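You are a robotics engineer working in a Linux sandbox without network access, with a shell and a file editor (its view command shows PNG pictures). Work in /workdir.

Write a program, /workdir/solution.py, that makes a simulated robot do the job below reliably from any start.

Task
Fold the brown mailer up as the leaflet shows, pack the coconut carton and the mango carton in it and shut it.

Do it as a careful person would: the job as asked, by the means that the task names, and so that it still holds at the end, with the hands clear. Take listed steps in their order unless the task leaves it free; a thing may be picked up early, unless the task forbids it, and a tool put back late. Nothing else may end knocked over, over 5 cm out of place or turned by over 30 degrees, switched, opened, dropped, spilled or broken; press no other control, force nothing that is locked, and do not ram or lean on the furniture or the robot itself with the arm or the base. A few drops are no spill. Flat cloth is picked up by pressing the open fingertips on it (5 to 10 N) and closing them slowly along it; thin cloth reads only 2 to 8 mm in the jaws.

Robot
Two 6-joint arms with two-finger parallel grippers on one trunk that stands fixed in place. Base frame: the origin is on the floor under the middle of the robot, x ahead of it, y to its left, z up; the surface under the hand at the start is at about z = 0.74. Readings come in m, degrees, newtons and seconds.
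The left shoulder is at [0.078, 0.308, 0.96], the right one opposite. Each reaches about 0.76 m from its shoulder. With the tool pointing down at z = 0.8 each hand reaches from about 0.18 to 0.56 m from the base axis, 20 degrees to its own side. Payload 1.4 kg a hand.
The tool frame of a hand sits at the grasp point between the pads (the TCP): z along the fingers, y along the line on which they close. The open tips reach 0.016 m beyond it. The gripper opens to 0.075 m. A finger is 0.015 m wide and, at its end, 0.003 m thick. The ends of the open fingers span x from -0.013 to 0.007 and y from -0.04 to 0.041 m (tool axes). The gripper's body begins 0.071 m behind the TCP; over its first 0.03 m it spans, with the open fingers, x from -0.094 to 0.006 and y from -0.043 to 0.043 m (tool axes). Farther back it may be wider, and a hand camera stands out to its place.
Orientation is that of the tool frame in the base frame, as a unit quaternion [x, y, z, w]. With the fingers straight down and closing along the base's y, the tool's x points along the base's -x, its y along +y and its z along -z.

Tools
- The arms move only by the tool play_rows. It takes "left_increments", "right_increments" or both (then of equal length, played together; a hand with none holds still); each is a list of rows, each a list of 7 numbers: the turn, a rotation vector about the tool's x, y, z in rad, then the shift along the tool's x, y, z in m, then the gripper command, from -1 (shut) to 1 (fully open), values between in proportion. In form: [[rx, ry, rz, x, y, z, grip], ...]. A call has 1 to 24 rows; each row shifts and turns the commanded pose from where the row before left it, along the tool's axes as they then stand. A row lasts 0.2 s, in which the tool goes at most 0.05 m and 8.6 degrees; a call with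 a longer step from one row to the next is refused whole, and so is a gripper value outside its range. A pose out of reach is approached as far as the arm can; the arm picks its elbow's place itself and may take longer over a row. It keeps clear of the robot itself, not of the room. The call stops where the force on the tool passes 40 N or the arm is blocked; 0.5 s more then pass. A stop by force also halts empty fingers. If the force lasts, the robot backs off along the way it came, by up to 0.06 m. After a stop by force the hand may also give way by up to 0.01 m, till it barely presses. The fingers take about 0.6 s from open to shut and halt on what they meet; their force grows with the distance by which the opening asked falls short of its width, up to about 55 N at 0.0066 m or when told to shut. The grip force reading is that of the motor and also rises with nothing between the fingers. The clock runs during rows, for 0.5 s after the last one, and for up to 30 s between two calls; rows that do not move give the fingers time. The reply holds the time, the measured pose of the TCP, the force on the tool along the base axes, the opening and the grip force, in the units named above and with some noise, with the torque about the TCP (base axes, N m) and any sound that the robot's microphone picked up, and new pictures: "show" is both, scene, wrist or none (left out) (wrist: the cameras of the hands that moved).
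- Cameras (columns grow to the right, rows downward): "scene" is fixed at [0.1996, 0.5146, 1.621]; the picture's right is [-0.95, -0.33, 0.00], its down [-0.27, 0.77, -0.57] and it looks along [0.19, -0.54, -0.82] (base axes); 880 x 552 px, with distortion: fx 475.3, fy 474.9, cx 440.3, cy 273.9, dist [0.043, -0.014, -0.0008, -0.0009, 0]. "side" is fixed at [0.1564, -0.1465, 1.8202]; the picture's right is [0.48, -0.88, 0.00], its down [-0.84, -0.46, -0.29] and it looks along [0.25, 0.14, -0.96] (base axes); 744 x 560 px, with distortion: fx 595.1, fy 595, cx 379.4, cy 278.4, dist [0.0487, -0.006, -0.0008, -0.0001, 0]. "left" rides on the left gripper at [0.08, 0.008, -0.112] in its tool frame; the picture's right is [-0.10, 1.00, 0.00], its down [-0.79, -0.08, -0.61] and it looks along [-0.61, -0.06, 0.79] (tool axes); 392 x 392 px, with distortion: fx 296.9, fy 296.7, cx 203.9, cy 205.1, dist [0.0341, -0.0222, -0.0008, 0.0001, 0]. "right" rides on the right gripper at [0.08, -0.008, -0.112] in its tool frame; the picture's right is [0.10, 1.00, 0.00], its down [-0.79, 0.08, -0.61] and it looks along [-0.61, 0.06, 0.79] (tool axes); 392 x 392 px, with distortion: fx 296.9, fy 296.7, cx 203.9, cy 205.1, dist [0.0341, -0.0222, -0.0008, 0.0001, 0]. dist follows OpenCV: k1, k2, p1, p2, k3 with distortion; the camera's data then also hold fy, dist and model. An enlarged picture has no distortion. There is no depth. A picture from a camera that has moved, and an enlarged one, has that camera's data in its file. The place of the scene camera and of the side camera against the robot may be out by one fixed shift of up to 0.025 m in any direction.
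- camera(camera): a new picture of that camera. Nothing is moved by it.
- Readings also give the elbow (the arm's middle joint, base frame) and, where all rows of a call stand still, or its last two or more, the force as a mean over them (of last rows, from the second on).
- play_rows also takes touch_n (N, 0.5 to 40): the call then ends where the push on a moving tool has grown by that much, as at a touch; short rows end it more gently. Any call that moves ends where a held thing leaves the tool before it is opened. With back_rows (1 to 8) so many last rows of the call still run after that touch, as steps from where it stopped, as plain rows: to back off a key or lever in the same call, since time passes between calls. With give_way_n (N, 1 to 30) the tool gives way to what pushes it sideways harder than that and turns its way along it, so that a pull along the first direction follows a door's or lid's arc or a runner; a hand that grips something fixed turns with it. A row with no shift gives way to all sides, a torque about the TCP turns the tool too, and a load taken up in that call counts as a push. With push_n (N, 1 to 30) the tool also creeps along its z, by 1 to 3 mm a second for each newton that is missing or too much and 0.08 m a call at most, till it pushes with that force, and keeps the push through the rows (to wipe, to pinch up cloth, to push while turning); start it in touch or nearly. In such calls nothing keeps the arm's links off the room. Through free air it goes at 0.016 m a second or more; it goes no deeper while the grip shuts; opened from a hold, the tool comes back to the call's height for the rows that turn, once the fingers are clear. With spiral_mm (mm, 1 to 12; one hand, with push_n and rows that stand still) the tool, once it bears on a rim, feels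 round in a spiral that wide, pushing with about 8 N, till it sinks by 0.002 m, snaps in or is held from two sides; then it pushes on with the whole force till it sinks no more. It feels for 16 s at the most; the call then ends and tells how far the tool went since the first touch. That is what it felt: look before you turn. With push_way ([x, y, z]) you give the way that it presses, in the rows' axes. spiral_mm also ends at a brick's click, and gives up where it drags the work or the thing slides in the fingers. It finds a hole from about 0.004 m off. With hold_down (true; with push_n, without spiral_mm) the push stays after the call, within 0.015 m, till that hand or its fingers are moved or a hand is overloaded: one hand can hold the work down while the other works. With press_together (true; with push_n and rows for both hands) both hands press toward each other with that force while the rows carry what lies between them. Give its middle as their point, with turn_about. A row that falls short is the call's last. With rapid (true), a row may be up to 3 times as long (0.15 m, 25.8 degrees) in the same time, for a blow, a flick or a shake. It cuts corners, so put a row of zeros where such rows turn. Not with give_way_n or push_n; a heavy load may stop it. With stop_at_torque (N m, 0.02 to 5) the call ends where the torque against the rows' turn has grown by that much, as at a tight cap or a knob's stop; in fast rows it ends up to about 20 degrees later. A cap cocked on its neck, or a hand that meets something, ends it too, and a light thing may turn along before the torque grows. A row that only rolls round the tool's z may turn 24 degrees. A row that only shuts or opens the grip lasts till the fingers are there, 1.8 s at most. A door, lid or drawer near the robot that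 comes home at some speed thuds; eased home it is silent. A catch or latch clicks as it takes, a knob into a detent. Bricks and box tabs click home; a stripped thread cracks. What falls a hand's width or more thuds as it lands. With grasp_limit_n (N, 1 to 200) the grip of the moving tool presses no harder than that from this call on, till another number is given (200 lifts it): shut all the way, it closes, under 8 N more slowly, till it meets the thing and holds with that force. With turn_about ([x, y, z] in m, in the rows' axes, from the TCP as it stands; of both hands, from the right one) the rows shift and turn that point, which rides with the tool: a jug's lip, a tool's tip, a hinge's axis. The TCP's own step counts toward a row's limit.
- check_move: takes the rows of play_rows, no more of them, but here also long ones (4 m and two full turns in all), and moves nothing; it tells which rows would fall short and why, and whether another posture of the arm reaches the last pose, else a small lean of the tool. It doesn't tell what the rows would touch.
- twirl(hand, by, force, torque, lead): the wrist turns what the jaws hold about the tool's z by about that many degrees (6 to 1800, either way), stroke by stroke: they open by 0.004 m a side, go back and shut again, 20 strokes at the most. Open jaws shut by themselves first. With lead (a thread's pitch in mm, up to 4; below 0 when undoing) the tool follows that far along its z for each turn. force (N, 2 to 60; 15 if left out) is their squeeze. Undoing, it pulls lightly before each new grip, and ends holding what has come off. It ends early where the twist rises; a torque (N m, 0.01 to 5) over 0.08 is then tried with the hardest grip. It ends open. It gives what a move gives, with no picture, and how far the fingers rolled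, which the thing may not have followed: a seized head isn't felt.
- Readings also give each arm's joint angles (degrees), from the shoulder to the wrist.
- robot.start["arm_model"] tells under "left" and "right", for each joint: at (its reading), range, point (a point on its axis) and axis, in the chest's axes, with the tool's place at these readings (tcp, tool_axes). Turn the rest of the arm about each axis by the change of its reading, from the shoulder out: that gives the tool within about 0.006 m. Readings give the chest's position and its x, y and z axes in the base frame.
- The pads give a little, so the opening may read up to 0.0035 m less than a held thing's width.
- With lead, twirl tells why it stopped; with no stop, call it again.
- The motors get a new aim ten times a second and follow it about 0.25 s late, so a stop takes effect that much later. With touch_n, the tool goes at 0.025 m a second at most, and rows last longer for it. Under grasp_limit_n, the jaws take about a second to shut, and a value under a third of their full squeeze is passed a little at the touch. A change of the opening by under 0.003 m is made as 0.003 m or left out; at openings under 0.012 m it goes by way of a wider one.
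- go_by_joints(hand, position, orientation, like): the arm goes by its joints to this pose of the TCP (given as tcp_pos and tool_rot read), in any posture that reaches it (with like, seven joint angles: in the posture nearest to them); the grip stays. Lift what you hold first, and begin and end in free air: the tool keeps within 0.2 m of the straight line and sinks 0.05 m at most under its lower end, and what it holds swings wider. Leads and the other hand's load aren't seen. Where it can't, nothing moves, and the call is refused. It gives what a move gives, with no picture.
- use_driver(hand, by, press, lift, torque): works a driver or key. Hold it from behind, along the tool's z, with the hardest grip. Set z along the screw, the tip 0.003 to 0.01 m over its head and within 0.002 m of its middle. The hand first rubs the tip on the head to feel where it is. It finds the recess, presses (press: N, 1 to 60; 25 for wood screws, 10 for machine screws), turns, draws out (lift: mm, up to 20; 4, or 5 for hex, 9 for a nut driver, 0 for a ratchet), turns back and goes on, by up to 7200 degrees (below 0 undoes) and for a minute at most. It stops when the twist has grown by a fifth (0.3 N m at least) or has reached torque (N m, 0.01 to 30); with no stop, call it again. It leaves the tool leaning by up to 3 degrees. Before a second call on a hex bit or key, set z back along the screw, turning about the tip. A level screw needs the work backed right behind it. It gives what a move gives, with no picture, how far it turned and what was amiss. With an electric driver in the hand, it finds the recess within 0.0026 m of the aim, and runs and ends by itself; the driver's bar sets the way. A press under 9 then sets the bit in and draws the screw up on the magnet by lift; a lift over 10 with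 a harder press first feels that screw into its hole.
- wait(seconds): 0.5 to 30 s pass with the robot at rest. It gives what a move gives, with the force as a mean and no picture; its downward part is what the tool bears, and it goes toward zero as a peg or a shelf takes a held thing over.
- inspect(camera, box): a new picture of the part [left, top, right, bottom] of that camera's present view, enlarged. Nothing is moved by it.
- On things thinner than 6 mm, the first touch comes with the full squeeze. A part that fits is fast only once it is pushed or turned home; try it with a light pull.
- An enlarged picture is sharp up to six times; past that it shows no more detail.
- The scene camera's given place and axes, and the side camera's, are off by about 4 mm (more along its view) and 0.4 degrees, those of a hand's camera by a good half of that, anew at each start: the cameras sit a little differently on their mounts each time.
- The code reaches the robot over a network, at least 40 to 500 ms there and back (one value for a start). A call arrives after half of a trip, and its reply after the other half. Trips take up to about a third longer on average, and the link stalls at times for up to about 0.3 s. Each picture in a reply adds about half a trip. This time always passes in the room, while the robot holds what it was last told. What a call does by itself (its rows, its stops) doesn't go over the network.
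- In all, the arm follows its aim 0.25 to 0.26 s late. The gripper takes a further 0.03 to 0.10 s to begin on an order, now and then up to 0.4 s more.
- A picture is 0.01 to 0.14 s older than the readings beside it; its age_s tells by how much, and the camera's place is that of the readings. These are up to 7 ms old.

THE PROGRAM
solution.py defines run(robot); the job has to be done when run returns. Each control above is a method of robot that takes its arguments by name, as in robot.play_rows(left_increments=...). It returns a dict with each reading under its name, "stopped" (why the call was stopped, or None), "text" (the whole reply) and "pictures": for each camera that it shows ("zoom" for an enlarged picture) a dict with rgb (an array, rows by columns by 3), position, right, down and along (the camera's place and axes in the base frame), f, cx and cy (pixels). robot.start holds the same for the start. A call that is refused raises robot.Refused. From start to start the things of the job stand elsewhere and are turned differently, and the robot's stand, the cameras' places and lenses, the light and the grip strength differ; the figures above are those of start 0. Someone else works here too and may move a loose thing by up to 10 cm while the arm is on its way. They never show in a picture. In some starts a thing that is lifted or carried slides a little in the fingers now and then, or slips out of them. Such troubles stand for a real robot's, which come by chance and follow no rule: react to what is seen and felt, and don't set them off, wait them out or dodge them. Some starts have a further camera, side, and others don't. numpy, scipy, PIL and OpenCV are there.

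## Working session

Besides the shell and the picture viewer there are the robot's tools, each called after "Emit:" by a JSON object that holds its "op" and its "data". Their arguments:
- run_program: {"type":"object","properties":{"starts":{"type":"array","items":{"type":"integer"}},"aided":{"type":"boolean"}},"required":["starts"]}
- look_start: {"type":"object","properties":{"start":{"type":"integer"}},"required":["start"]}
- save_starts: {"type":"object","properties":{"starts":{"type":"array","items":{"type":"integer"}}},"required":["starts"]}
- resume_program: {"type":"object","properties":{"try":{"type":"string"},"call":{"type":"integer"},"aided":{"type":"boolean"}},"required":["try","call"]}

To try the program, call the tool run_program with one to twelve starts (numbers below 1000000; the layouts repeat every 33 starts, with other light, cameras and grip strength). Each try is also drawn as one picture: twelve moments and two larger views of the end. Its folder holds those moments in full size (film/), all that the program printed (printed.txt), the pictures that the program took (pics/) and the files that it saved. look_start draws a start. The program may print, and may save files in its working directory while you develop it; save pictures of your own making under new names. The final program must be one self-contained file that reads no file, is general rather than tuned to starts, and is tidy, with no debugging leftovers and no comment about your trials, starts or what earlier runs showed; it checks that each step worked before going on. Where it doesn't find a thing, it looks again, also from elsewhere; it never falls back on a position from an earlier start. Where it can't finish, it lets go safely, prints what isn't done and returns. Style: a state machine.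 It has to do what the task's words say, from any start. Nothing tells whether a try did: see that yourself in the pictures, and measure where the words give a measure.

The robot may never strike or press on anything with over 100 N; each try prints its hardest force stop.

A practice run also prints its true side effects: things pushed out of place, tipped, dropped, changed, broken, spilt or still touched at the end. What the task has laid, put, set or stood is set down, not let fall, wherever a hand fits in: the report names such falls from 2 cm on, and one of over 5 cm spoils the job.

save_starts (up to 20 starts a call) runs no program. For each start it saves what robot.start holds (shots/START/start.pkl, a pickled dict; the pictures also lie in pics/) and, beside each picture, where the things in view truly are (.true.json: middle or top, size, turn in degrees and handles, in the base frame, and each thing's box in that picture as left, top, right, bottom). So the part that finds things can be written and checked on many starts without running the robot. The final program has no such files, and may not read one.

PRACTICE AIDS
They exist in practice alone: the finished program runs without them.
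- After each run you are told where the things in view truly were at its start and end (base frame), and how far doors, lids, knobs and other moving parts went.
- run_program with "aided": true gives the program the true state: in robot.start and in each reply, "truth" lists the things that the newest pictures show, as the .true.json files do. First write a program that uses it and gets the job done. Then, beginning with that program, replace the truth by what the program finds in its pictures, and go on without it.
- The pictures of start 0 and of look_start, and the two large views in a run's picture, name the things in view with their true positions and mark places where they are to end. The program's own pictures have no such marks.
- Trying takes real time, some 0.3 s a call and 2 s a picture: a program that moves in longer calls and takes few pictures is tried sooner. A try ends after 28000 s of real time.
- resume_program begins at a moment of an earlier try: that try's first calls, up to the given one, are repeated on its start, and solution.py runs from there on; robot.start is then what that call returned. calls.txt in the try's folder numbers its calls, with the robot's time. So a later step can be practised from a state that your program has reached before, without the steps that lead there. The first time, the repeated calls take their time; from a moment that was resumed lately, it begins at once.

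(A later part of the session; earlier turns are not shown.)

View /workdir/runs/102_start732438/film.png

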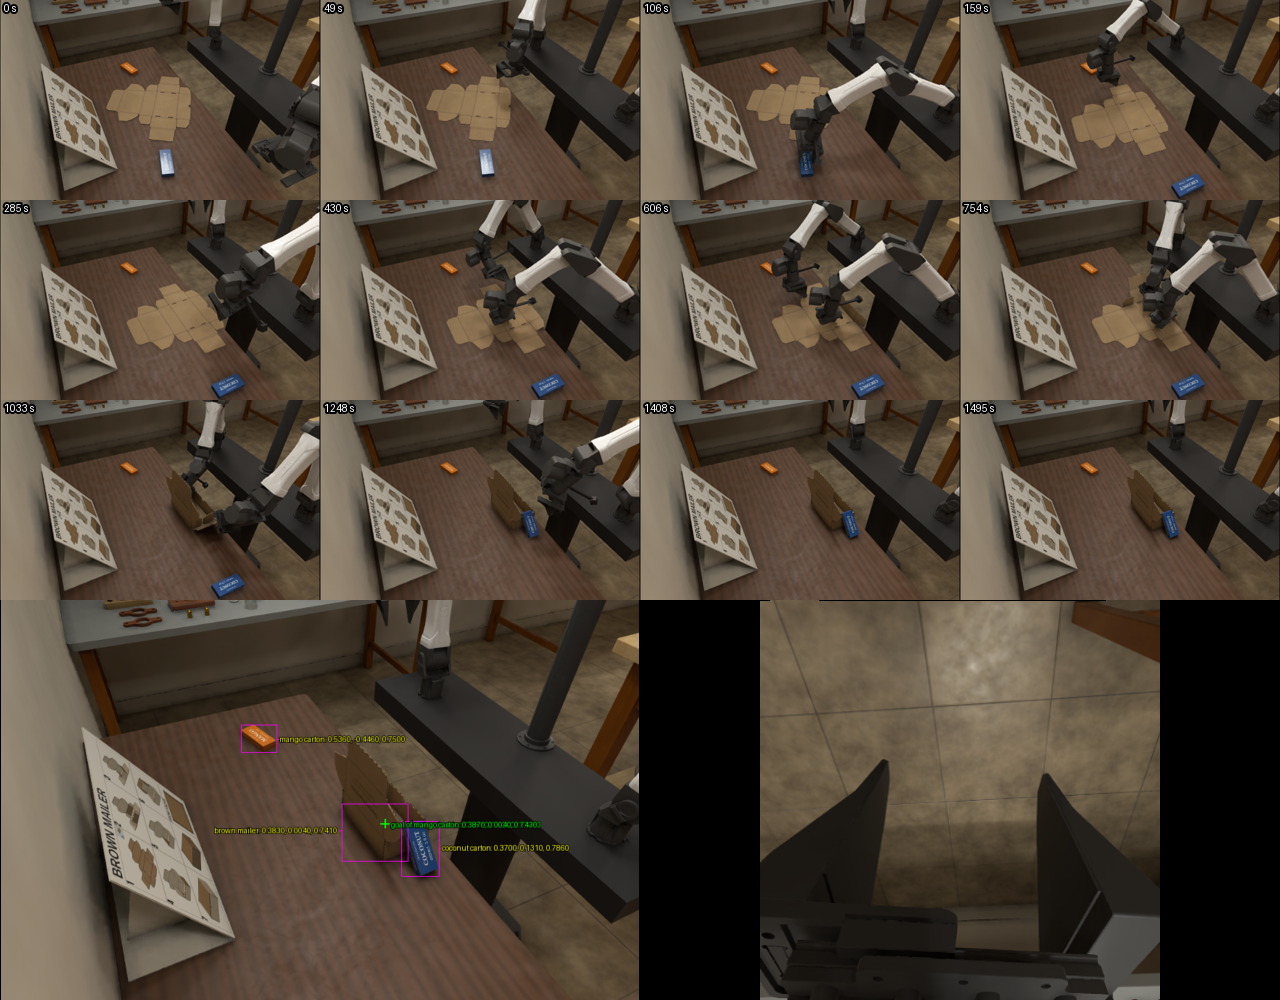

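View /workdir/runs/102_start889504/film.png

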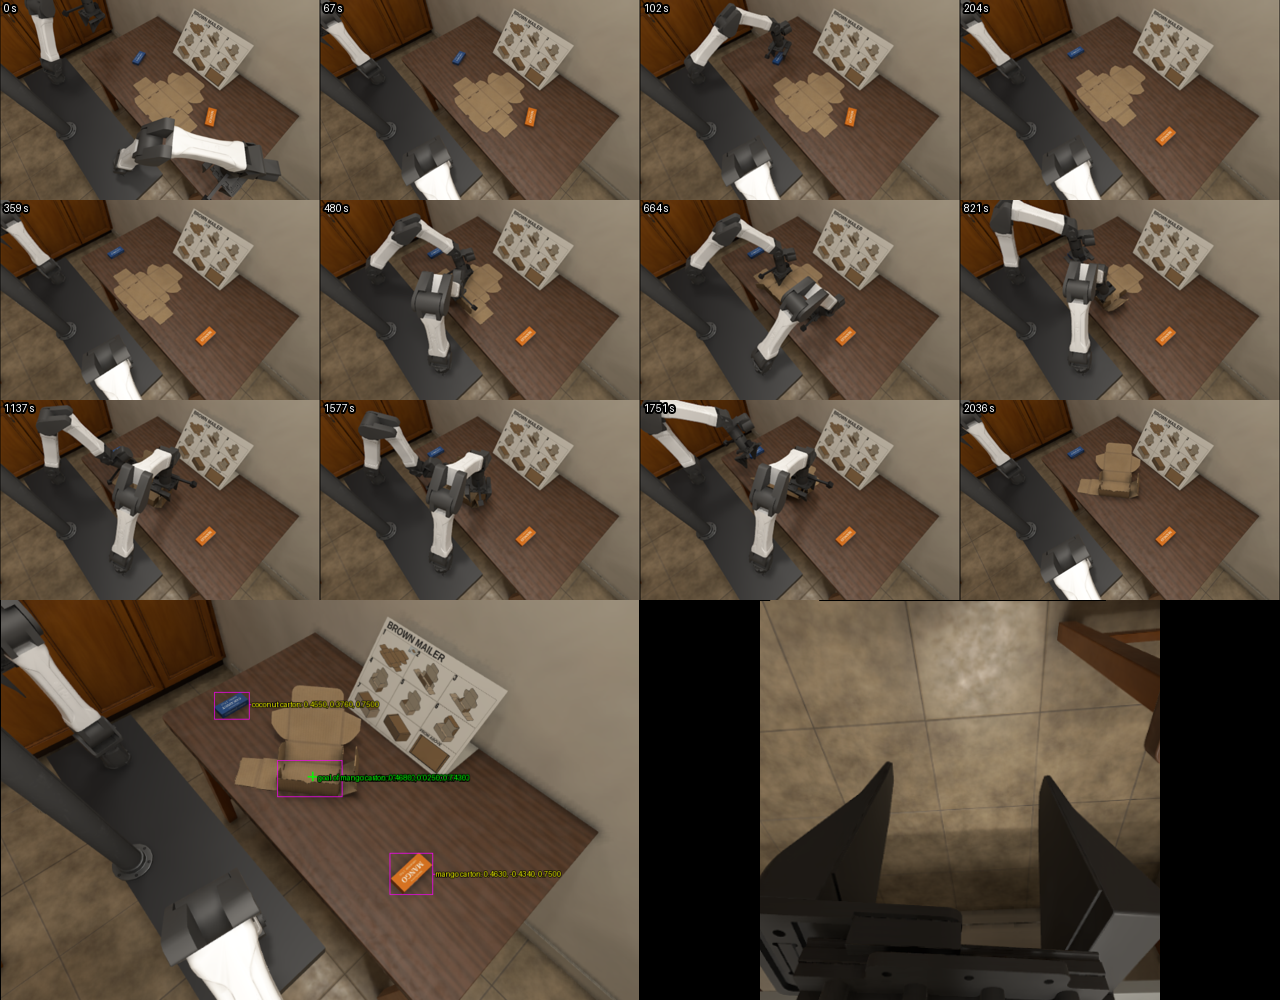

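```bash
cd /workdir; cat src/d_bench.py
```

```text
# ---------------------------------------------------------------- the work place

MIDDLE = Frame(440, 0, -90)         # of the table before the robot
WORK_AREA = np.mgrid[280:701:20, -260:261:20, :1].reshape(3, -1).T
# Places (u, v, z) and attitudes from which each hand's camera looks over the table, and at the flat blank.
TABLE_LOOK = (280, -130, 300, 0, 24, 270)
HIGH_LOOKS = ((110, 0, 150, 270, 0, 0), (60, -70, 110, 0, 12, 270), (130, 0, 110, 315, 30, 330),
              (20, 10, 120, 280, 0, 0))
LOW_LOOKS = ((30, -90, 70, 0, 12, 270), (40, -10, 70, 0, 15, 270), (100, -50, 60, 0, 45, 0),
             (130, 85, 60, 270, 12, 0), (90, 30, 70, 270, 40, 275), (215, 0, 60, 270, 12, 0),
             (130, 0, 80, 270, 60, 345), (80, 0, 70, 270, 25, 270), (20, 30, 80, 315, 0, 0))
# Those from which it looks at the flaps while the walls are folded, and at the box that they make.
FLAP_LOOKS = ((140, -70, 140, 305, 0, 0), (170, -20, 150, 5, 0, 0))
BOX_LOOKS = ((200, -30, 170, 350, 30, 0), (160, -60, 150, 310, 25, 330))
HUB = np.array([0.0, 50.0, 0.0])    # middle of the smallest circle round the blank
# Spots, clear of edges and creases, by which a fingertip can slide the blank.
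DRAG_SPOTS = np.array([(side * u, v, 0) for side in (1, -1) for u, v in (
    (196, 24), (196, -24), (125, 30), (125, -30), (114, 88), (114, -88), (106, 182), (45, 256), (55, 200), (55, 148),
    (55, 88), (55, 0), (55, -88))], float)
# Boxes round the open hand, from its fingertips in tool axes: body, fingers, camera.
HAND_BOXES = np.array([((-94, -50, -220), (30, 50, -45)), ((-50, -48, -45), (7, 48, 0)),
                       ((6, -25, -160), (104, 25, -115))])
# Ways to take a carton: lean of the hand along it, tilt across it, skew against it.
UPRIGHT_GRASP = [(0, 0, 0)]     # only an upright hand passes the open lid
ANY_GRASPS = [(lean, tilt, skew) for lean in (0, 12, 24, 34, 42, -12, -24) for tilt in (0, 7, -7, 14, -14)
              for skew in (0, 15, -15, 28, -28)]


def rest_pose(side, picture):
    """The pose out to an arm's side in which it hides least of the work from the camera of this picture."""
    def pose(out):
        return Pose(shoulder_of(side) + 260 * heading(-side * out), attitude(180 - side * out), OPEN)

    def merit(out):
        view = View(picture)
        view.hide_arm(side, pose(out))
        return view.clear(view.camera.project(WORK_AREA)).mean() - abs(out - 100) / 600

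    return pose(max(range(40, 141, 10), key=merit))


def grasp_axes(camera, lean, tilt):
    return spin(heading(camera), tilt) @ attitude(camera, lean, camera)


def drag_pose(arm, tip):
    """The closed fingertips at a point; a hand that leant any further would jam when it is pushed along."""
    x, y, _ = shoulder_of(arm.side) - tip
    return Pose(tip, attitude(180, np.interp(np.hypot(x, y), (420, 470), (0, 7)), azimuth_of((x, y))))


def hand_room(pose, points):
    """How far the open hand keeps from these points."""
    local = (points - pose.tip) @ pose.axes
    return np.maximum(HAND_BOXES[:, :1] - local, local - HAND_BOXES[:, 1:]).max(axis=2).min(initial=99.0)


def distance(points, others):
    return cKDTree(others[:, :2]).query(points[:, :2])[0].min()


class Load(NamedTuple):
    """The carton that an arm holds, and the pose in which it was taken."""
    name: str
    arm: Arm
    taken: Pose


class Bench:
    """The robot and what it knows of the table: finds things, and lays them out for the work."""

    def __init__(self, robot):
        self.link = Link(robot)
        self.arms = self.link.arms
        self.scene = self.table = self.box = self.station = self.load = None
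        self.angles, self.cartons, self.trims = {}, {}, {}
        self.rests = {side: rest_pose(side, robot.start["pictures"]["scene"]) for side in (1, -1)}

    def hands(self, side=1):
        """The hand of that side, and the other."""
        left, right = (Hand(arm, self.box) for arm in self.arms)
        return (right, left) if side > 0 else (left, right)

    def aside(self, arm):
        """Swings an arm out to its side, out of the way."""
        if np.linalg.norm(arm.target().tip - self.rests[arm.side].tip) > 30:
            self.lift(arm)
            arm.swing(self.rests[arm.side], 45)

    def lift(self, arm, height=90.0):
        if arm.target().tip[2] < height - 10:
            arm.follow([arm.within_reach(arm.target().moved((height - arm.target().tip[2]) * UP))])

    def raw_view(self, arm):
        """A picture from a hand's camera, in the place where the readings put it."""
        view = View(self.link.call("camera", camera=arm.name)["pictures"][arm.name])
        tip, axes = arm.reading()
        view.hide(tip + hand_shape(arm.gap()) @ axes.T, 9)
        return view

    def view(self, camera, trim=0.0):
        """A picture with its camera's place corrected, and with the robot masked in it."""
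        bearer = {arm.name: arm for arm in self.arms}.get(camera)
        if bearer:
            view, (tip, axes) = self.raw_view(bearer), bearer.reading()
            view.camera = view.camera.moved(error_terms(bearer.side, tip, axes) @ bearer.model + trim, tip)
        else:
            view = View(self.link.call("camera", camera=camera)["pictures"][camera])
            view.camera = self.scene or view.camera
            view.hide(SLAB, 3)
            view.hide_balls(POLE)
        for arm in self.arms:
            if arm is not bearer:
                view.hide_arm(arm.side, arm.pose())
        return view

    def overview(self):
        for arm in self.arms:
            self.aside(arm)
        return self.view("scene")

    def blank_sightings(self, view):
        """Where the scene picture seems to show the flat blank; then the same near where each hand's camera sees it."""
        yield find(view, MAILER, {}, MIDDLE, 280, 180)[0]
        for arm in self.arms:
            Hand(arm, MIDDLE).look_from(TABLE_LOOK)
            frame, _ = find(self.view(arm.name), MAILER, {}, MIDDLE, 280, 180)
            self.aside(arm)
            yield find(view, MAILER, {}, frame, 50, 10)[0]

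    def spot_blank(self, view):
        """Where the scene picture shows the flat blank, and the height that suits it there."""
        for frame in self.blank_sightings(view):
            change, _, agree, seen = fit_outline(view, frame, frame.origin, np.zeros(6), SCENE_SPREAD, (8, 6, 4, 3))
            if agree >= max(100, 0.7 * seen):
                return frame.moved(-change[3], -change[4], -np.degrees(change[2])), change[5]
        raise Failed("the flat mailer isn't to be seen")

    def calibrate(self, looks):
        """Learns the errors of both arms and of the scene camera from pictures of the flat blank."""
        before, _ = self.spot_blank(self.overview())
        calibration = Calibration(self.arms, before)
        stand = before if self.station else Frame(np.clip(before.x, 378, 430), np.clip(before.y, -70, 70), -90)
        for arm in self.arms:
            hand, taken = Hand(arm, stand), 0
            for place in looks:
                hand.look_from(place)
                taken += calibration.add(arm, self.raw_view(arm), place)
            self.aside(arm)
            if taken < 0.6 * len(looks):
                raise Failed(f"the {arm.name} hand's camera doesn't show the flat mailer")
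        view = self.view("scene")
        after, height = self.spot_blank(view)
        if np.linalg.norm(after.origin - before.origin) > 4 or abs(wrap(after.yaw - before.yaw)) > 1:
            raise Failed("the mailer has been moved")
        self.box, self.trims = calibration.frame, calibration.trims()
        change = np.r_[0, 0, np.radians(wrap(self.box.yaw - after.yaw)), self.box.origin - after.origin + height * UP]
        change = fit_outline(view, self.box, after.origin, change, SCENE_SPREAD, (6, 4, 3))[0]
        self.scene = view.camera = view.camera.moved(change, after.origin)
        return view

    def sighting(self, name, view, x, y, reach):
        """The frame within a reach of a place at which a picture best shows a carton, and how well."""
        if self.angles:
            view.hide(MAILER.pieces(self.box, self.angles), 2)
        return find(view, CARTONS[name], {}, Frame(x, y, 0), reach, 90)

    def spot_carton(self, name, view, x, y):
        frame, agree = self.sighting(name, view, x, y, 140)
        if agree > 0.66:
            self.cartons[name] = frame
        return agree > 0.66

    def look_for_carton(self, name, x, y):
        """Looks at a place on the table with a hand's camera."""
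        arm, other = (hand.arm for hand in self.hands(1 if y < 0 else -1))
        spot = np.array([x, y, 0.0])
        back = unit((shoulder_of(arm.side) - spot) * [1, 1, 0])
        self.aside(other)
        self.lift(arm)
        arm.swing(arm.within_reach(Pose(spot + 70 * back + 100 * UP, attitude(azimuth_of(back)), OPEN)), rest=2)
        return self.spot_carton(name, self.view(arm.name), x, y)

    def likely_places(self, name):
        """Where a carton was last, where the scene picture shows its like, and then all over the table."""
        if name in self.cartons:
            yield self.cartons[name].origin[:2]
        view = self.overview()
        sightings = sorted((self.sighting(name, view, 480, y, 330) for y in (300, -300)), key=lambda each: -each[1])
        yield from (frame.origin[:2] for frame, agree in sightings if agree > 0.5)
        yield from ((x, side * y) for side in (1, -1) for x, y in ((420, 400), (580, 400), (560, 200), (380, 200)))

    def seek_carton(self, name):
        if not any(self.look_for_carton(name, *place) for place in self.likely_places(name)):
            raise Failed(f"the {name} carton isn't to be seen")

    def survey(self):
        """Finds the things, and the place where both hands reach the mailer best and the table has room for it."""
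        view = self.calibrate(HIGH_LOOKS)
        view.hide(MAILER.pieces(self.box), 6)
        for name, shape in CARTONS.items():
            self.seek_carton(name)
            view.hide(shape.pieces(self.cartons[name]), 6)
        self.table = Table(view)
        nearest, farthest = max(378, self.table.near + 95), self.table.depth(0, 160) - 294
        self.station = Frame(np.clip(min(nearest, farthest), 355, 402), 0, -90)

    def grasp_of(self, carton, grasps):
        """The best of these ways to take a carton across its width: room, arm, pose, lean and tilt."""
        best, card = (-np.inf,), MAILER.rim(self.box, self.angles)
        card = card[card[:, 2] > 15]
        for lean, tilt, skew in sorted(grasps, key=lambda grasp: np.abs(grasp) @ [1, 3, 2]):
            for arm in self.arms:
                for camera in (carton.yaw + skew, carton.yaw + skew + 180):
                    pose = Pose(carton.origin + (8 + 0.5 * abs(tilt)) * UP, grasp_axes(camera, lean, tilt), OPEN)
                    over = pose.moved(45 * UP)
                    room = min(arm.room(pose), arm.room(over), hand_room(pose, card), hand_room(over, card),
                               self.table.room(pose.tip + HAND_CORNERS @ pose.axes.T), carton.y * -arm.side + 40)
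                    best = max(best, (room, arm, pose, lean, tilt), key=lambda each: each[0])
            if best[0] > 10:
                break
        return best

    def take(self, name, grasps):
        """Looks at a carton from close by and grips it; tells how the hand leans and tilts."""
        for _ in range(3):
            self.seek_carton(name)
            carton = self.cartons[name]
            room, arm, pose, lean, tilt = self.grasp_of(carton, grasps)
            if room < 1:
                raise Failed(f"the {name} carton is out of reach")
            self.aside(self.hands(-arm.side)[0].arm)
            self.lift(arm, 55)
            arm.swing(pose.moved(45 * UP), 25)
            arm.learn()
            arm.follow([pose.moved(26 * UP)], step=15, rest=1)
            arm.settle(2.0)
            if fit([self.view(arm.name)], CARTONS[name], carton, {}, 2.0, (8, 5, 3), share=0.0)[2] > 0.45:
                break
        else:
            raise Failed(f"the {name} carton isn't under the hand")
        arm.follow([pose], step=8, rest=1)
        arm.settle(3.0)
        arm.grip(0, 8, grasp_limit_n=10)
        self.load = Load(name, arm, pose)
        self.check_load()
        return lean, tilt

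    def check_load(self):
        name, arm, _ = self.load
        if not 38 < arm.gap() < 54:
            self.load = None
            raise Failed(f"the {name} carton isn't in the hand")

    def carry(self, pose, step=20.0):
        self.load.arm.swing(pose, step)
        self.check_load()

    def set_down(self, pose, opening=OPEN):
        """Lowers the carton from over its place till it rests there, and lets go of it."""
        arm = self.load.arm
        arm.learn()
        self.carry(pose.moved(28 * UP), 15)
        arm.settle(2.0)
        self.carry(pose.moved(10 * UP), 8)
        self.carry(pose.moved(-4 * UP), 4)
        arm.grip(opening, grasp_limit_n=200)
        self.load = None

    def put_back(self):
        """Sets the carton that a hand still holds down where it was taken."""
        arm, place = self.load.arm, self.load.taken._replace(opening=0.0)
        hand, now = self.hands(arm.side)[0], arm.target()._replace(opening=0.0)
        if np.linalg.norm(hand.place()[:2]) < 200:
            for u, v, z in ((hand.place()[0], -6, 104), (180, -20, 104), (270, -25, 46)):
                self.carry(now._replace(tip=self.box.world(hand.mirror * (u, v, z))))
        self.carry(place.moved(38 * UP))
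        self.set_down(place)

    def free_room(self, carton, swept):
        """How far a carton lies from the blank's way and from where the hands will work."""
        outline = CARTONS["mango"].rim(carton)
        return min(distance(outline, swept) - 20, np.linalg.norm(outline - self.station.origin, axis=1).min() - 300,
                   np.linalg.norm(outline - self.turning_place(), axis=1).min() - 265)

    def put_aside(self, name, swept):
        lean, tilt = self.take(name, ANY_GRASPS)
        _, arm, taken = self.load
        others = [CARTONS[other].rim(frame) for other, frame in self.cartons.items() if other != name]

        def pose_at(spot):
            return Pose(spot.origin + taken.tip[2] * UP, grasp_axes(spot.yaw, lean, tilt))

        def merit(spot):
            outline = CARTONS[name].rim(spot)
            room = min(self.free_room(spot, swept), self.table.margin(outline) - 15, 2 * arm.room(pose_at(spot)),
                       arm.room(Pose(spot.origin + 55 * UP, attitude(spot.yaw))),
                       *(distance(outline, other) - 50 for other in others))
            return min(room, 25) - np.hypot(spot.x - 460, abs(spot.y) - 380) / 20

        spot = max((Frame(x, -arm.side * y, 180 + arm.side * yaw) for x in range(340, 581, 40)
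                    for y in range(350, 501, 30) for yaw in (0, -30, 30)), key=merit)
        self.carry(taken._replace(opening=0).moved(38 * UP), 12)
        self.carry(pose_at(spot).moved(38 * UP))
        self.set_down(pose_at(spot))
        self.cartons[name] = spot
        arm.shift(45 * UP, step=15)

    def turning_place(self):
        """Where the blank's hub can be while it is turned, with all of the blank on the table if that may be."""
        hubs = [np.array([x, self.station.y, 0]) for x in range(400, 501, 5)]
        return min(hubs, key=lambda hub: abs(hub[0] - max(430, self.table.near + 215))
                   + 5 * max(0.0, 262 - self.table.room(hub[None])))

    def slide(self, goal, share, turn):
        """The frames in which the blank's hub goes a share of the way to a goal while it turns."""
        hub, frames = self.box.world(HUB), []
        for done in np.linspace(0, 1, 13):
            yaw = self.box.yaw + done * turn
            middle = hub + (goal - hub) * share * min(1, done * (1 + abs(turn) / 70))
            frames.append(Frame(*(middle - spin(UP, yaw) @ HUB)[:2], yaw))
        return frames

    def plan_drag(self):
        """The frames of the longest next slide toward the station, and the spot for each hand that takes part."""
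        turn = wrap(self.station.yaw - self.box.yaw)
        goal = self.station.world(HUB) if abs(turn) < 30 else self.turning_place()
        way = np.linalg.norm(goal - self.box.world(HUB))
        slides = [(share, part * np.clip(turn, -70, 70)) for share in (1, 0.6, 0.3) for part in (1, 0.75, 0.5, 0.25, 0)]
        for share, part in sorted(slides, key=lambda each: -each[0] * way - 2 * abs(each[1])):
            frames = self.slide(goal, share, part)
            paths = np.array([frame.world(DRAG_SPOTS) for frame in frames])
            left, right = (np.minimum(paths[..., 0] - max(self.table.near + 18, 283), 492 - np.linalg.norm(
                (paths - shoulder_of(arm.side))[..., :2], axis=-1)).min(axis=0) for arm in self.arms)
            apart = (paths[:, :, None, 1] - paths[:, None, :, 1]).min(axis=0) - 195
            room = np.minimum(np.minimum.outer(left, right), apart)
            if room.max() > 0:
                merit = np.where(room > 0, np.minimum(room, 30) + apart / 10, 0)
                return frames, dict(zip(self.arms, DRAG_SPOTS[list(np.unravel_index(merit.argmax(), merit.shape))]))
        arm, frames = self.hands(-np.sign(self.box.world(HUB)[1]))[0].arm, self.slide(goal, 0.6, 0)
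        if min(arm.room(drag_pose(arm, frame.world(HUB))) for frame in frames) < 3:
            raise Failed("the mailer is out of reach")
        return frames, {arm: HUB - 12 * BACK}

    def drag(self, frames, spots, force=10.0):
        """Slides the flat blank through the frames with each hand's fingertips pressed on a spot of it."""
        ways = {}
        for arm, spot in spots.items():
            poses = [drag_pose(arm, frame.world(spot) + CARD * UP) for frame in frames]
            arm.swing(poses[0].moved(55 * UP))
            arm.learn()
            arm.follow([poses[0].moved(20 * UP)], rest=1)
            arm.learn(5.0)
            pulls = [arm.exerting(pose, force * (0.6 * unit(pose.tip - last.tip + 1e-6) - 0.8 * UP))
                     for last, pose in zip(poses, poses[1:])]
            ways[arm] = [arm.exerting(poses[0], -0.8 * force * UP)] * 6 + pulls + pulls[-1:] * 2
            ways[arm] += [arm.exerting(poses[-1], -0.8 * force * UP)]
        self.link.play({arm: arm.rows([way[0]._replace(strain=np.zeros(6))], 0, 3) for arm, way in ways.items()})
        steady = {arm: arm.steady for arm in ways}
        with suppress(Blocked):
            if not self.link.play({arm: arm.rows(way, 0, 1) for arm, way in ways.items()}, push_n=force):
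                for arm in ways:
                    arm.stay_on_line(arm.aim, arm.sent, -UP, force / STIFFNESS)
        for arm in ways:
            arm.steady = steady[arm]
        self.link.play({arm: arm.rows([arm.target().moved(50 * UP)], 0, 4) for arm in ways})

    def in_place(self, slack=0.0):
        x, y, _ = self.box.origin - self.station.origin
        turn = wrap(self.box.yaw - self.station.yaw)
        return -5 - slack < x < 8 + slack and abs(y) < 15 + slack and abs(turn) < 3 + slack / 3

    def lay_out(self):
        """Brings the blank to the station, with the cartons out of the way."""
        for _ in range(16):
            view = self.overview()
            self.box, _ = self.spot_blank(view)
            for name, carton in self.cartons.items():
                self.spot_carton(name, view, carton.x, carton.y)
            frames, spots = ([self.box], None) if self.in_place() else self.plan_drag()
            swept = np.concatenate([MAILER.rim(frame) for frame in frames])
            in_way = [name for name, carton in self.cartons.items()
                      if self.free_room(carton, swept) < 0 or self.grasp_of(carton, UPRIGHT_GRASP)[0] < 6]
            if in_way:
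                self.put_aside(in_way[0], swept)
            elif spots:
                self.drag(frames, spots)
            else:
                return
        raise Failed("the mailer can't be brought into place")

    def measure(self):
        """Calibrates again at the station, in the postures of the work."""
        self.calibrate(FLAP_LOOKS + LOW_LOOKS + BOX_LOOKS)
        if not self.in_place(9):
            raise Failed("the mailer isn't in its place")

    def angle(self, name, side=0):
        return self.angles.get((name, side), 0.0)

    def look(self, side, moved):
        """A hand's camera tells where the mailer is and how the moved creases stand (given as expected, or None)."""
        hand, views = self.hands(side)[0], []
        for place in BOX_LOOKS if self.angle("inner", -1) > 75 else FLAP_LOOKS:
            hand.look_from(place)
            views.append(self.view(hand.arm.name, self.trims.get((hand.arm.name, place), 0.0)))
        expected = self.angles | {key: angle for key, angle in moved.items() if angle is not None}
        frame, angles, agree = read_mailer(views, self.box, expected, list(moved))
        for guess in (expected, self.angles):
            if agree < 0.52:
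                others = [read_mailer(views, place, guess, list(moved))
                          for place in mailer_places(views, self.box, guess)]
                frame, angles, agree = max((frame, angles, agree), *others, key=lambda each: each[2])
        if agree < 0.45:
            raise Failed("the mailer isn't to be seen where it was")
        shift = np.linalg.norm(frame.origin - self.box.origin)
        self.box, self.angles = frame, angles
        return self.look(side, dict.fromkeys(moved)) if shift > 25 else views
```

```bash
cd /workdir && ls runs/102_start889504 runs/102_start889504/film; cat runs/102_start889504/printed.txt; sed -n 1,3p runs/102_start889504/calls.txt | cut -c1-300; grep -n -i "stop" runs/102_start889504/calls.txt | cut -c1-200 | head -20; cat dev/pics.py; ls dev
```

```text
runs/102_start889504:
calls.txt
film
film.png
pics
printed.txt
solution.py

runs/102_start889504/film:
00_0s.png
01_67s.png
02_102s.png
03_204s.png
04_359s.png
05_480s.png
06_664s.png
07_821s.png
08_1137s.png
09_1577s.png
10_1751s.png
11_2036s.png
roll in the right side: stopped in row 2 (right hand): the force on the tool passed its limit at 43 N 
square the back wall: the back wall won't stand upright
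roll in the right side: the tabs won't go into their slots
roll in the right side: the tabs won't go into their slots
roll in the right side: the mailer isn't to be seen where it was
square the back wall: stopped in row 7 (left hand): the force on the tool passed its limit at 59 N 
Not done: square the back wall, roll in the right side, bend the left side, roll in the left side, pack the coconut carton, pack the mango carton, fold the left wing, fold the right wing, fold the tuck flap, lower the lid, press the lid home, step back
1 4.3 s play_rows
2 8.6 s play_rows
3 9.0 s camera
"""pics.py run_dir first_call last_call [size] : the program's pictures between two calls"""
import glob,sys
from PIL import Image, ImageDraw
d=sys.argv[1]; a,b=int(sys.argv[2]),int(sys.argv[3]); S=int(sys.argv[4]) if len(sys.argv)>4 else 260
ps=sorted([p for p in glob.glob(d+'/pics/*.png') if not p.split('/')[-1].startswith('000')],key=lambda p:int(p.split('/')[-1].split('_')[0]))
cs=[(int(l.split()[0]),l.split()[1]) for l in open(d+'/calls.txt') if l.split()[3]=='camera']
sel=[(c,p) for c,p in zip(cs,ps) if a<=c[0]<=b]; n=1560//S
W=Image.new('RGB',(S*n,S*((len(sel)+n-1)//n)))
for k,(c,p) in enumerate(sel):
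    im=Image.open(p).convert('RGB').resize((S,S),Image.LANCZOS); ImageDraw.Draw(im).text((4,4),f'#{c[0]} {c[1]}s '+p.split('/')[-1][:-4],fill=(255,255,0)); W.paste(im,(S*(k%n),S*(k//n)))
W.save('/tmp/v.png'); print(len(sel))
build.py
dry.py
ed.py
ends.py
full.py
geo.py
harness.py
last.sh
lay.py
lib0.py
looks.py
model.py
pics.py
sheet.py
show.py
sumup.py
util.py
wfit.py
```

```bash
cd /workdir && cat src/a_base.py
```

```text
"""Fold a roll-end mailer from its flat blank, pack two cartons in it and shut it.

Lengths are in mm and angles in degrees. "World" is the base frame with z counted
from the table top. The mailer's own frame has u to its right, v toward its lid, z up.
"""
from collections import Counter
from contextlib import suppress
from functools import partial
from typing import Callable, NamedTuple

import cv2
import numpy as np
from scipy.ndimage import map_coordinates
from scipy.optimize import least_squares
from scipy.spatial import cKDTree
from scipy.spatial.transform import Rotation

TABLE = np.array([0.0, 0.0, 740.0])
UP = np.array([0.0, 0.0, 1.0])
FINGER = 16.0           # fingertips beyond the TCP
OPEN = 75.0             # widest opening of the jaws


class Failed(Exception):
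    """A step could not be done."""


class Blocked(Failed):
    """A hand was stopped on its way."""


# ---------------------------------------------------------------- geometry

def sind(a):
    return np.sin(np.radians(a))


def cosd(a):
    return np.cos(np.radians(a))


def wrap(a):
    return (a + 180.0) % 360.0 - 180.0


def unit(v):
    v = np.asarray(v, float)
    return v / np.linalg.norm(v)


def rotation(vector):
    return Rotation.from_rotvec(vector).as_matrix()


def rotvec(matrix):
    return Rotation.from_matrix(matrix).as_rotvec()


def spin(axis, angle):
    return rotation(unit(axis) * np.radians(angle))


def heading(azimuth):
    return np.array([cosd(azimuth), sind(azimuth), 0.0])


def azimuth_of(vector):
    return np.degrees(np.arctan2(vector[1], vector[0]))


def attitude(camera, lean=0.0, toward=0.0):
    """Tool axes: fingers down with the hand's camera at one azimuth, then leant toward another."""
    x = heading(camera)
    upright = np.stack([x, np.cross(-UP, x), -UP], axis=1)
    return spin(heading(toward + 90), lean) @ upright


class Frame:
    """A place on the table and a turn about the vertical."""

    def __init__(self, x, y, yaw):
        self.x, self.y, self.yaw = float(x), float(y), float(wrap(yaw))
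        self.origin = np.array([self.x, self.y, 0.0])
        self.axes = spin(UP, yaw)

    def world(self, points):
        return self.origin + np.asarray(points, float) @ self.axes.T

    def local(self, points):
        return (np.asarray(points, float) - self.origin) @ self.axes

    def moved(self, x, y, yaw=0.0):
        return Frame(self.x + x, self.y + y, self.yaw + yaw)


# ---------------------------------------------------------------- arms

JOINT_RANGE = np.array([[-148, 173], [-88, 118], [2, 175], [-88, 88], [2, 178], [-118, 118]], float)
JOINT_FRICTION = np.radians([0.1, 0.2, 0.15, 0.5, 0.35, 0.5])
JOINT_STIFFNESS = np.array([350, 500, 500, 17, 11, 8.0])    # N m per rad
STIFFNESS = 1.8         # N per mm that a hand is commanded into the table
LINK_MASS = (1.0, 0.9, 0.45, 0.35, 0.7)
LENS = np.array([80.0, 0.0, -128.0])    # hand camera from the fingertips, tool axes
# Spread of the unknowns in an arm's error model: joint offsets, sag of four joints under
# their load, shift and tilt of the arm's mount, turn and shift of the camera's mount.
ARM_SPREAD = np.array([0.05] * 6 + [0.002, 0.002, 0.015, 0.02] + [10, 6, 5] + [0.012] * 2
                      + [0.006] * 3 + [2.0] * 3)
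ARM_TERMS = 15
HAND_CORNERS = np.array([(x, y, z) for x, y, z in ((6, 46, -78), (-94, 46, -78), (-94, 46, -117), (104, 22, -124),
                                                   (104, 22, -154), (76, 22, -124)) for y in (y, -y)], float)
SLAB_CORNER = np.array([165.0, 132.0])      # front and top of the slab that carries the arms
WEIGHTS = np.array([200, 200, 200, 1, 1, 1])    # of a pose's turn against its shift


def shoulder_of(side):
    return np.array([60.0, -300.0 * side, 220.0])


def posture(side, tip, axes):
    """The joints (point, axis) of an arm that holds this pose, and its room to the nearest limit."""
    upper, fore = 264.0, 252.2
    base = shoulder_of(side)
    along = axes[:, 2]
    wrist = tip - axes @ [44.0, 0.0, 165.7 + FINGER]
    azimuth = azimuth_of(wrist - base)
    out, across = heading(azimuth), heading(azimuth + 90)

    def ray(angle):
        return out * sind(angle) + UP * cosd(angle)

    pitch = np.degrees(np.arctan2(along @ out, along[2])) % 360
    zero_x = np.cross(across, ray(pitch))
    roll = np.degrees(np.arctan2(axes[:, 0] @ np.cross(along, zero_x), axes[:, 0] @ zero_x))
    shoulder, knuckle = base + 20 * out, wrist - 74 * ray(pitch)
    span = knuckle - shoulder
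    reach = np.linalg.norm(span)
    bend = np.degrees(np.arccos(np.clip((reach ** 2 - upper ** 2 - fore ** 2) / (2 * upper * fore), -1, 1)))
    lift = np.degrees(np.arctan2(span @ out, span[2]) - np.arctan2(fore * sind(bend), upper + fore * cosd(bend)))
    angles = np.array([azimuth * side, lift, bend + 13.8, pitch - lift - bend - 13.8,
                       np.degrees(np.arccos(np.clip(along @ across, -1, 1))), roll])
    room = min((angles - JOINT_RANGE[:, 0]).min(), (JOINT_RANGE[:, 1] - angles).min(),
               (upper + fore - reach) / 2)
    joints = [(base, UP), (shoulder, across), (shoulder + upper * ray(lift), across),
              (knuckle, across), (wrist, ray(pitch - 90)), (wrist, along)]
    return joints, room


def error_terms(side, tip, axes):
    """How each unknown of the error model turns (rad) and shifts the hand at its fingertips."""
    joints, _ = posture(side, tip, axes)

    def twist(point, axis):
        return np.r_[axis, np.cross(axis, tip - point)]

    points = [point for point, _ in joints[1:5]]
    centres = [(a + b) / 2 for a, b in zip(points, points[1:])] + [points[3], points[3] + 70 * axes[:, 2]]
    terms = [twist(*joint) for joint in joints]
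    for j in range(1, 5):
        point, axis = joints[j]
        load = sum(np.cross(c - point, -9.8e-3 * m * UP) @ axis
                   for m, c in list(zip(LINK_MASS, centres))[j - 1:])
        terms.append(terms[j] * load)
    terms += [np.r_[0, 0, 0, e] for e in np.eye(3)]
    terms += [twist(joints[0][0], e) for e in np.eye(3)[:2]]
    terms += [twist(tip + axes @ LENS, e) for e in axes.T]
    terms += [np.r_[0, 0, 0, e] for e in axes.T]
    return np.array(terms).T


def slab_room(tip, axes):
    return ((tip + HAND_CORNERS @ axes.T)[:, ::2] - SLAB_CORNER).max(axis=1).min()


def joint_steps(side, pose, change):
    """The joints' turns that make a small change of a pose; damped, for an arm near full stretch."""
    joints = WEIGHTS[:, None] * error_terms(side, *pose)[:, :6]
    return np.linalg.solve(joints.T @ joints + 50 * np.eye(6), joints.T @ (WEIGHTS * change))


def difference(pose, other):
    """The turn (rad) and shift that take one pose (tip, axes) to another."""
    return np.r_[rotvec(other[1] @ pose[1].T), other[0] - pose[0]]


def displaced(pose, change):
    return pose[0] + change[3:], rotation(change[:3]) @ pose[1]


class Pose(NamedTuple):
    """A hand's fingertips, axes and opening, and how far the load that it exerts bends each joint."""
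    tip: np.ndarray
    axes: np.ndarray
    opening: float = 0.0
    strain: np.ndarray = np.zeros(6)

    def moved(self, by):
        return self._replace(tip=self.tip + by)


class Link:
    """The robot, its arms and its latest readings."""

    def __init__(self, robot):
        self.robot = robot
        self.readings = dict(robot.start)
        self.arms = [Arm(self, "left"), Arm(self, "right")]
        self.clicks = 0

    def call(self, name, **arguments):
        try:
            reply = getattr(self.robot, name)(**arguments)
        except self.robot.Refused as refusal:
            raise Failed(str(refusal)) from refusal
        self.readings.update(reply)
        self.clicks += sum(line.count("click") for line in reply["text"].splitlines() if line.startswith("heard"))
        return reply

    def play(self, rows, **options):
        """Plays each arm's rows together; tells why they fell short, if they did so without a blow."""
        for first in range(0, len(next(iter(rows.values()))), 24):
            reply = self.call("play_rows", **options,
                              **{arm.name + "_increments": each[first:first + 24] for arm, each in rows.items()})
            blocked = reply["stopped"] and "left the tool" not in reply["stopped"]
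            if reply["stopped"] or any(arm.name + " hand out of reach" in reply["text"] for arm in rows):
                for arm in self.arms:
                    arm.adrift = True
                    if blocked or arm in rows:
                        arm.stay()
                if blocked:
                    raise Blocked(reply["stopped"].split("(the")[0])
                return reply["stopped"] or "out of reach"
        return None

    def together(self, ways, step, **options):
        """Takes both arms through their poses in step; where card only slides between the jaws, they go on."""
        for _ in range(4):
            rows = {arm: [] for arm in ways}
            for poses in zip(*ways.values()):
                count = max(arm.row_count(pose, step) for arm, pose in zip(ways, poses))
                for arm, pose in zip(ways, poses):
                    rows[arm] += arm.rows([pose], step, count)
            stop = self.play(rows, **options)
            if not stop or "left the tool" not in stop:
                break
            arm, way = next(iter(ways.items()))
            done = int(np.argmin([np.linalg.norm(difference(pose, arm.pose()) * WEIGHTS) for pose in way]))
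            ways = {arm: way[done:] for arm, way in ways.items()}
        return stop


class Arm:
    """One arm, moved by the true place of the point between its fingertips.

    The aim is the pose that it should read. The pose sent leads the aim by what each soft
    joint loses: a steady part, learnt in free air, its friction, and its strain under a load."""

    def __init__(self, link, name):
        self.link, self.name = link, name
        self.side = 1 if name == "right" else -1
        self.model = np.zeros(len(ARM_SPREAD))
        self.steady, self.friction, self.strain = np.zeros((3, 6))
        self.aim = self.sent = self.reading()
        self.opening, self.adrift = self.gap(), False

    def reading(self):
        axes = Rotation.from_quat(self.link.readings[self.name + "_tool_rot"]).as_matrix()
        tcp = np.array(self.link.readings[self.name + "_tcp_pos"]) * 1000 - TABLE
        return tcp + FINGER * axes[:, 2], axes

    def gap(self):
        return self.link.readings[self.name + "_finger_gap"] * 1000

    def force(self):
        return np.array(self.link.readings[self.name + "_contact_force"])

    def error(self, pose):
        return error_terms(self.side, *pose[:2])[:, :ARM_TERMS] @ self.model[:ARM_TERMS]

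    def as_read(self, pose):
        read = pose
        for _ in range(4):
            read = displaced(pose, -self.error(read))
        return read

    def pose(self):
        return Pose(*displaced(self.reading(), self.error(self.reading())), self.gap())

    def target(self):
        return Pose(*displaced(self.aim, self.error(self.aim)), self.opening)

    def exerting(self, pose, force, at=(0.0, 0.0, 0.0)):
        """The pose with a force exerted at a point of the hand, given in its axes from the fingertips."""
        wrench = np.r_[np.cross(pose.axes @ at, force), force] / 1000
        return pose._replace(strain=wrench @ error_terms(self.side, *pose[:2])[:, :6] / JOINT_STIFFNESS)

    def room(self, pose):
        """How far a pose keeps the joints from their limits and the hand from the robot's slab."""
        read = displaced(pose, -self.error(pose))
        return min(posture(self.side, *read)[1], slab_room(*read))

    def within_reach(self, pose):
        """The pose, drawn in toward the shoulder as far as it has to be."""
        inward = unit((shoulder_of(self.side) - pose.tip) * [1, 1, 0])
        return next((pose.moved(by * inward) for by in range(0, 200, 10)
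                     if self.room(pose.moved(by * inward)) > 7), pose)

    def clear_of_slab(self, pose):
        """The pose, tilted about its fingertips as far as the hand has to keep off the robot's slab."""
        if slab_room(*pose[:2]) > 35:
            return pose
        error = self.error(pose)
        for _ in range(14):
            if min(slab_room(*pose[:2]), slab_room(*displaced(pose, -error))) < 7:
                pose = pose._replace(axes=spin([0, 1, 0], 1) @ pose.axes)
        return pose

    def stay(self):
        """Takes the pose where the arm has stopped as its aim. The robot then keeps only a little of the load."""
        self.aim = self.sent = self.reading()
        bent = np.linalg.norm(error_terms(self.side, *self.aim)[3:, :6] @ self.strain)
        self.strain = self.strain / max(1.0, bent / 10)
        self.steady = -self.friction - self.strain

    def stay_on_line(self, aim, sent, way, beyond=0.0):
        """The robot has ended a move along a line by itself, with its command so far beyond the hand."""
        tip = self.reading()[0]
        self.aim = aim[0] + way * ((tip - aim[0]) @ way), aim[1]
        self.sent = sent[0] + way * ((tip - sent[0]) @ way + beyond), sent[1]
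        self.steady = joint_steps(self.side, self.aim, difference(self.aim, self.sent)) - self.friction - self.strain

    def lead(self, step):
        self.friction = np.clip(self.friction + 6 * step, -JOINT_FRICTION, JOINT_FRICTION)

    def miss(self):
        return np.linalg.norm(self.reading()[0] - self.aim[0])

    def correction(self, most):
        """The joints' turns that take the hand toward its aim, by so many mm at most."""
        step = joint_steps(self.side, self.aim, difference(self.reading(), self.aim))
        step *= min(0.85, most / (self.miss() + 1e-6))
        self.lead(step)
        return step

    def anchor(self):
        """Rows only add to the robot's own record of the pose sent. A stop alters that; this sets it outright."""
        tip, axes = self.sent
        with suppress(Failed):
            self.link.call("go_by_joints", hand=self.name,
                           position=((tip - FINGER * axes[:, 2] + TABLE) / 1000).tolist(),
                           orientation=Rotation.from_matrix(axes).as_quat().tolist(),
                           like=list(self.link.readings[self.name + "_joint angles"]))
            self.adrift = False

    def learn(self, most=25.0):
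        """In free air, takes what the hand misses its aim by into the steady part of the lead."""
        if self.adrift:
            self.anchor()
        self.steady = self.steady + self.correction(most)

    def row(self, aim):
        joints = error_terms(self.side, *aim)[:, :6]
        self.lead(joint_steps(self.side, aim, difference(self.aim, aim)))
        change = difference(self.sent, displaced(aim, joints @ (self.steady + self.friction + self.strain)))
        change /= max(1.0, np.linalg.norm(change[:3]) / 0.145, np.linalg.norm(change[3:]) / 47)
        (tip, axes), (next_tip, next_axes) = self.sent, displaced(self.sent, change)
        self.aim, self.sent = aim, (next_tip, next_axes)
        shift = axes.T @ (next_tip - tip - FINGER * (next_axes[:, 2] - axes[:, 2])) / 1000
        grip = np.clip(2 * self.opening / OPEN - 1, -1, 1)
        return [float(value) for value in (*rotvec(axes.T @ next_axes), *shift, grip)]

    def row_count(self, pose, step):
        change, bend = difference(self.target(), pose), pose.strain - self.strain
        size = max(np.linalg.norm(change[3:]) / step, np.linalg.norm(change[:3]) / 0.12,
                   np.abs(bend * [600, 600, 400, 200, 150, 50]).max() / step)
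        return int(size + 0.999) or 1

    def rows(self, way, step, count=None):
        """Rows through the poses of a way, at most step mm each."""
        rows = []
        for pose in way:
            last, parts = self.target()._replace(strain=self.strain), count or self.row_count(pose, step)
            for share in np.arange(1, parts + 1) / parts:
                self.opening = last.opening + share * (pose.opening - last.opening)
                self.strain = last.strain + share * (pose.strain - last.strain)
                rows.append(self.row(self.as_read(displaced(last, share * difference(last, pose)))))
        return rows

    def rest_rows(self, count):
        return [self.row(self.aim) for _ in range(count)]

    def play(self, rows, **options):
        return self.link.play({self: rows}, **options)

    def follow(self, way, step=30.0, rest=0, **options):
        return self.link.together({self: way + way[-1:] * rest}, step, **options)

    def stroke(self, way, parts, step=8.0, **options):
        """Follows a way against a flap, and between its parts makes up for what the hand falls behind."""
        behind = np.zeros(6)
        for part in np.array_split(np.arange(len(way)), min(parts, len(way))):
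            if part[0]:
                behind = behind + self.correction(6.0)
            self.follow([way[k]._replace(strain=way[k].strain + behind) for k in part], step, **options)

    def swing(self, pose, step=40.0, rest=1):
        """Goes round the shoulder to a pose, and turns the wrist the way that it can go."""
        def polar(tip, axes, opening, _):
            x, y, z = tip - shoulder_of(self.side)
            azimuth = azimuth_of((x, y))
            return np.r_[azimuth, np.hypot(x, y), z, opening, rotvec(attitude(azimuth + 180).T @ axes)]

        first, last = polar(*self.target()), polar(*pose)
        parts = int(abs(last - first)[0] / 20 + np.linalg.norm((last - first)[4:]))
        return self.follow([Pose(shoulder_of(self.side) + radius * heading(azimuth) + z * UP,
                                 attitude(azimuth + 180) @ rotation(turn), opening)
                            for azimuth, radius, z, opening, *turn in np.linspace(first, last, parts + 2)[1:-1]]
                           + [pose], step, rest)

    def shift(self, by, **options):
        return self.follow([self.target().moved(by)], **options)

    def grip(self, opening, rest=3, **options):
        """Moves the fingers alone."""
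        return self.follow([self.target()._replace(opening=opening, strain=self.strain)], rest=rest, **options)

    def settle(self, within=1.2):
        """Corrects a small miss; a larger one that stays means that something is in the way."""
        steady, least = self.steady.copy(), self.miss()
        for _ in range(3):
            if self.miss() < within and np.linalg.norm(difference(self.reading(), self.aim)[:3]) < 0.015:
                return
            self.learn(4.0)
            self.play(self.rest_rows(2))
            least = min(least, self.miss())
        if self.miss() > 6 and least > 4:
            self.steady = steady
            raise Blocked(f"something is in the {self.name} hand's way")

    def hold_down(self, force):
        steady = self.steady
        self.play(self.rest_rows(5), push_n=force, hold_down=True, push_way=(-self.sent[1][2]).tolist())
        self.stay_on_line(self.aim, self.sent, -UP, force / STIFFNESS)
        self.steady, self.strain = steady, self.strain + self.steady - steady
```

```bash
cd /workdir && awk '$1>=440 && $1<=560 {printf "%s:%s:%s ", $1,$2,substr($4,1,2)}' runs/102_start889504/calls.txt; python dev/pics.py runs/102_start889504 440 600 312
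```

```text
440:1033.2:pl 441:1034.6:pl 442:1036.4:pl 443:1038.7:pl 444:1042.5:pl 445:1045.4:pl 446:1045.8:ca 447:1049.3:pl 448:1049.7:ca 449:1056.2:pl 450:1057.3:pl 451:1059.2:pl 452:1060.5:pl 453:1064.0:pl 454:1065.9:pl 455:1067.4:pl 456:1071.8:pl 457:1072.2:ca 458:1075.7:pl 459:1076.1:ca 460:1080.6:pl 461:1080.9:ca 462:1084.4:pl 463:1084.8:ca 464:1101.0:pl 465:1101.3:ca 466:1104.9:pl 467:1105.2:ca 468:1120.2:pl 469:1123.5:pl 470:1123.8:ca 471:1127.4:pl 472:1127.8:ca 473:1137.1:pl 474:1140.5:pl 475:1140.8:ca 476:1144.3:pl 477:1144.7:ca 478:1153.5:pl 479:1156.8:pl 480:1157.2:ca 481:1160.7:pl 482:1161.0:ca 483:1162.8:pl 484:1164.5:pl 485:1166.2:pl 486:1168.5:pl 487:1169.8:pl 488:1171.7:pl 489:1174.1:pl 490:1177.4:pl 491:1181.0:pl 492:1183.2:pl 493:1185.5:pl 494:1187.0:pl 495:1188.8:pl 496:1191.7:pl 497:1192.1:ca 498:1195.6:pl 499:1196.0:ca 500:1200.8:pl 501:1203.3:pl 502:1205.0:pl 503:1206.3:pl 504:1209.2:pl 505:1210.5:pl 506:1212.0:pl 507:1213.2:pl 508:1214.8:pl 509:1216.0:pl 510:1217.7:pl 511:1220.0:pl 512:1223.8:pl 513:1226.8:pl 514:1227.3:ca 515:1230.8:pl 516:1231.3:ca 517:1242.0:pl 518:1243.3:pl 519:1245.2:pl 520:1246.5:pl 521:1247.8:pl 522:1251.8:pl 523:1253.7:pl 524:1255.2:pl 525:1259.6:pl 526:1259.9:ca 527:1263.5:pl 528:1263.8:ca 529:1278.7:pl 530:1282.1:pl 531:1282.5:ca 532:1286.0:pl 533:1286.3:ca 534:1292.2:pl 535:1295.6:pl 536:1296.0:ca 537:1299.5:pl 538:1299.8:ca 539:1302.2:pl 540:1305.6:pl 541:1305.9:ca 542:1309.5:pl 543:1309.9:ca 544:1321.9:pl 545:1323.8:pl 546:1325.6:pl 547:1329.0:pl 548:1331.5:pl 549:1333.0:pl 550:1334.6:pl 551:1335.9:pl 552:1337.7:pl 553:1339.9:pl 554:1341.4:pl 555:1342.9:pl 556:1344.8:pl 557:1346.7:pl 558:1348.2:pl 559:1349.7:pl 560:1351.3:pl 26
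```

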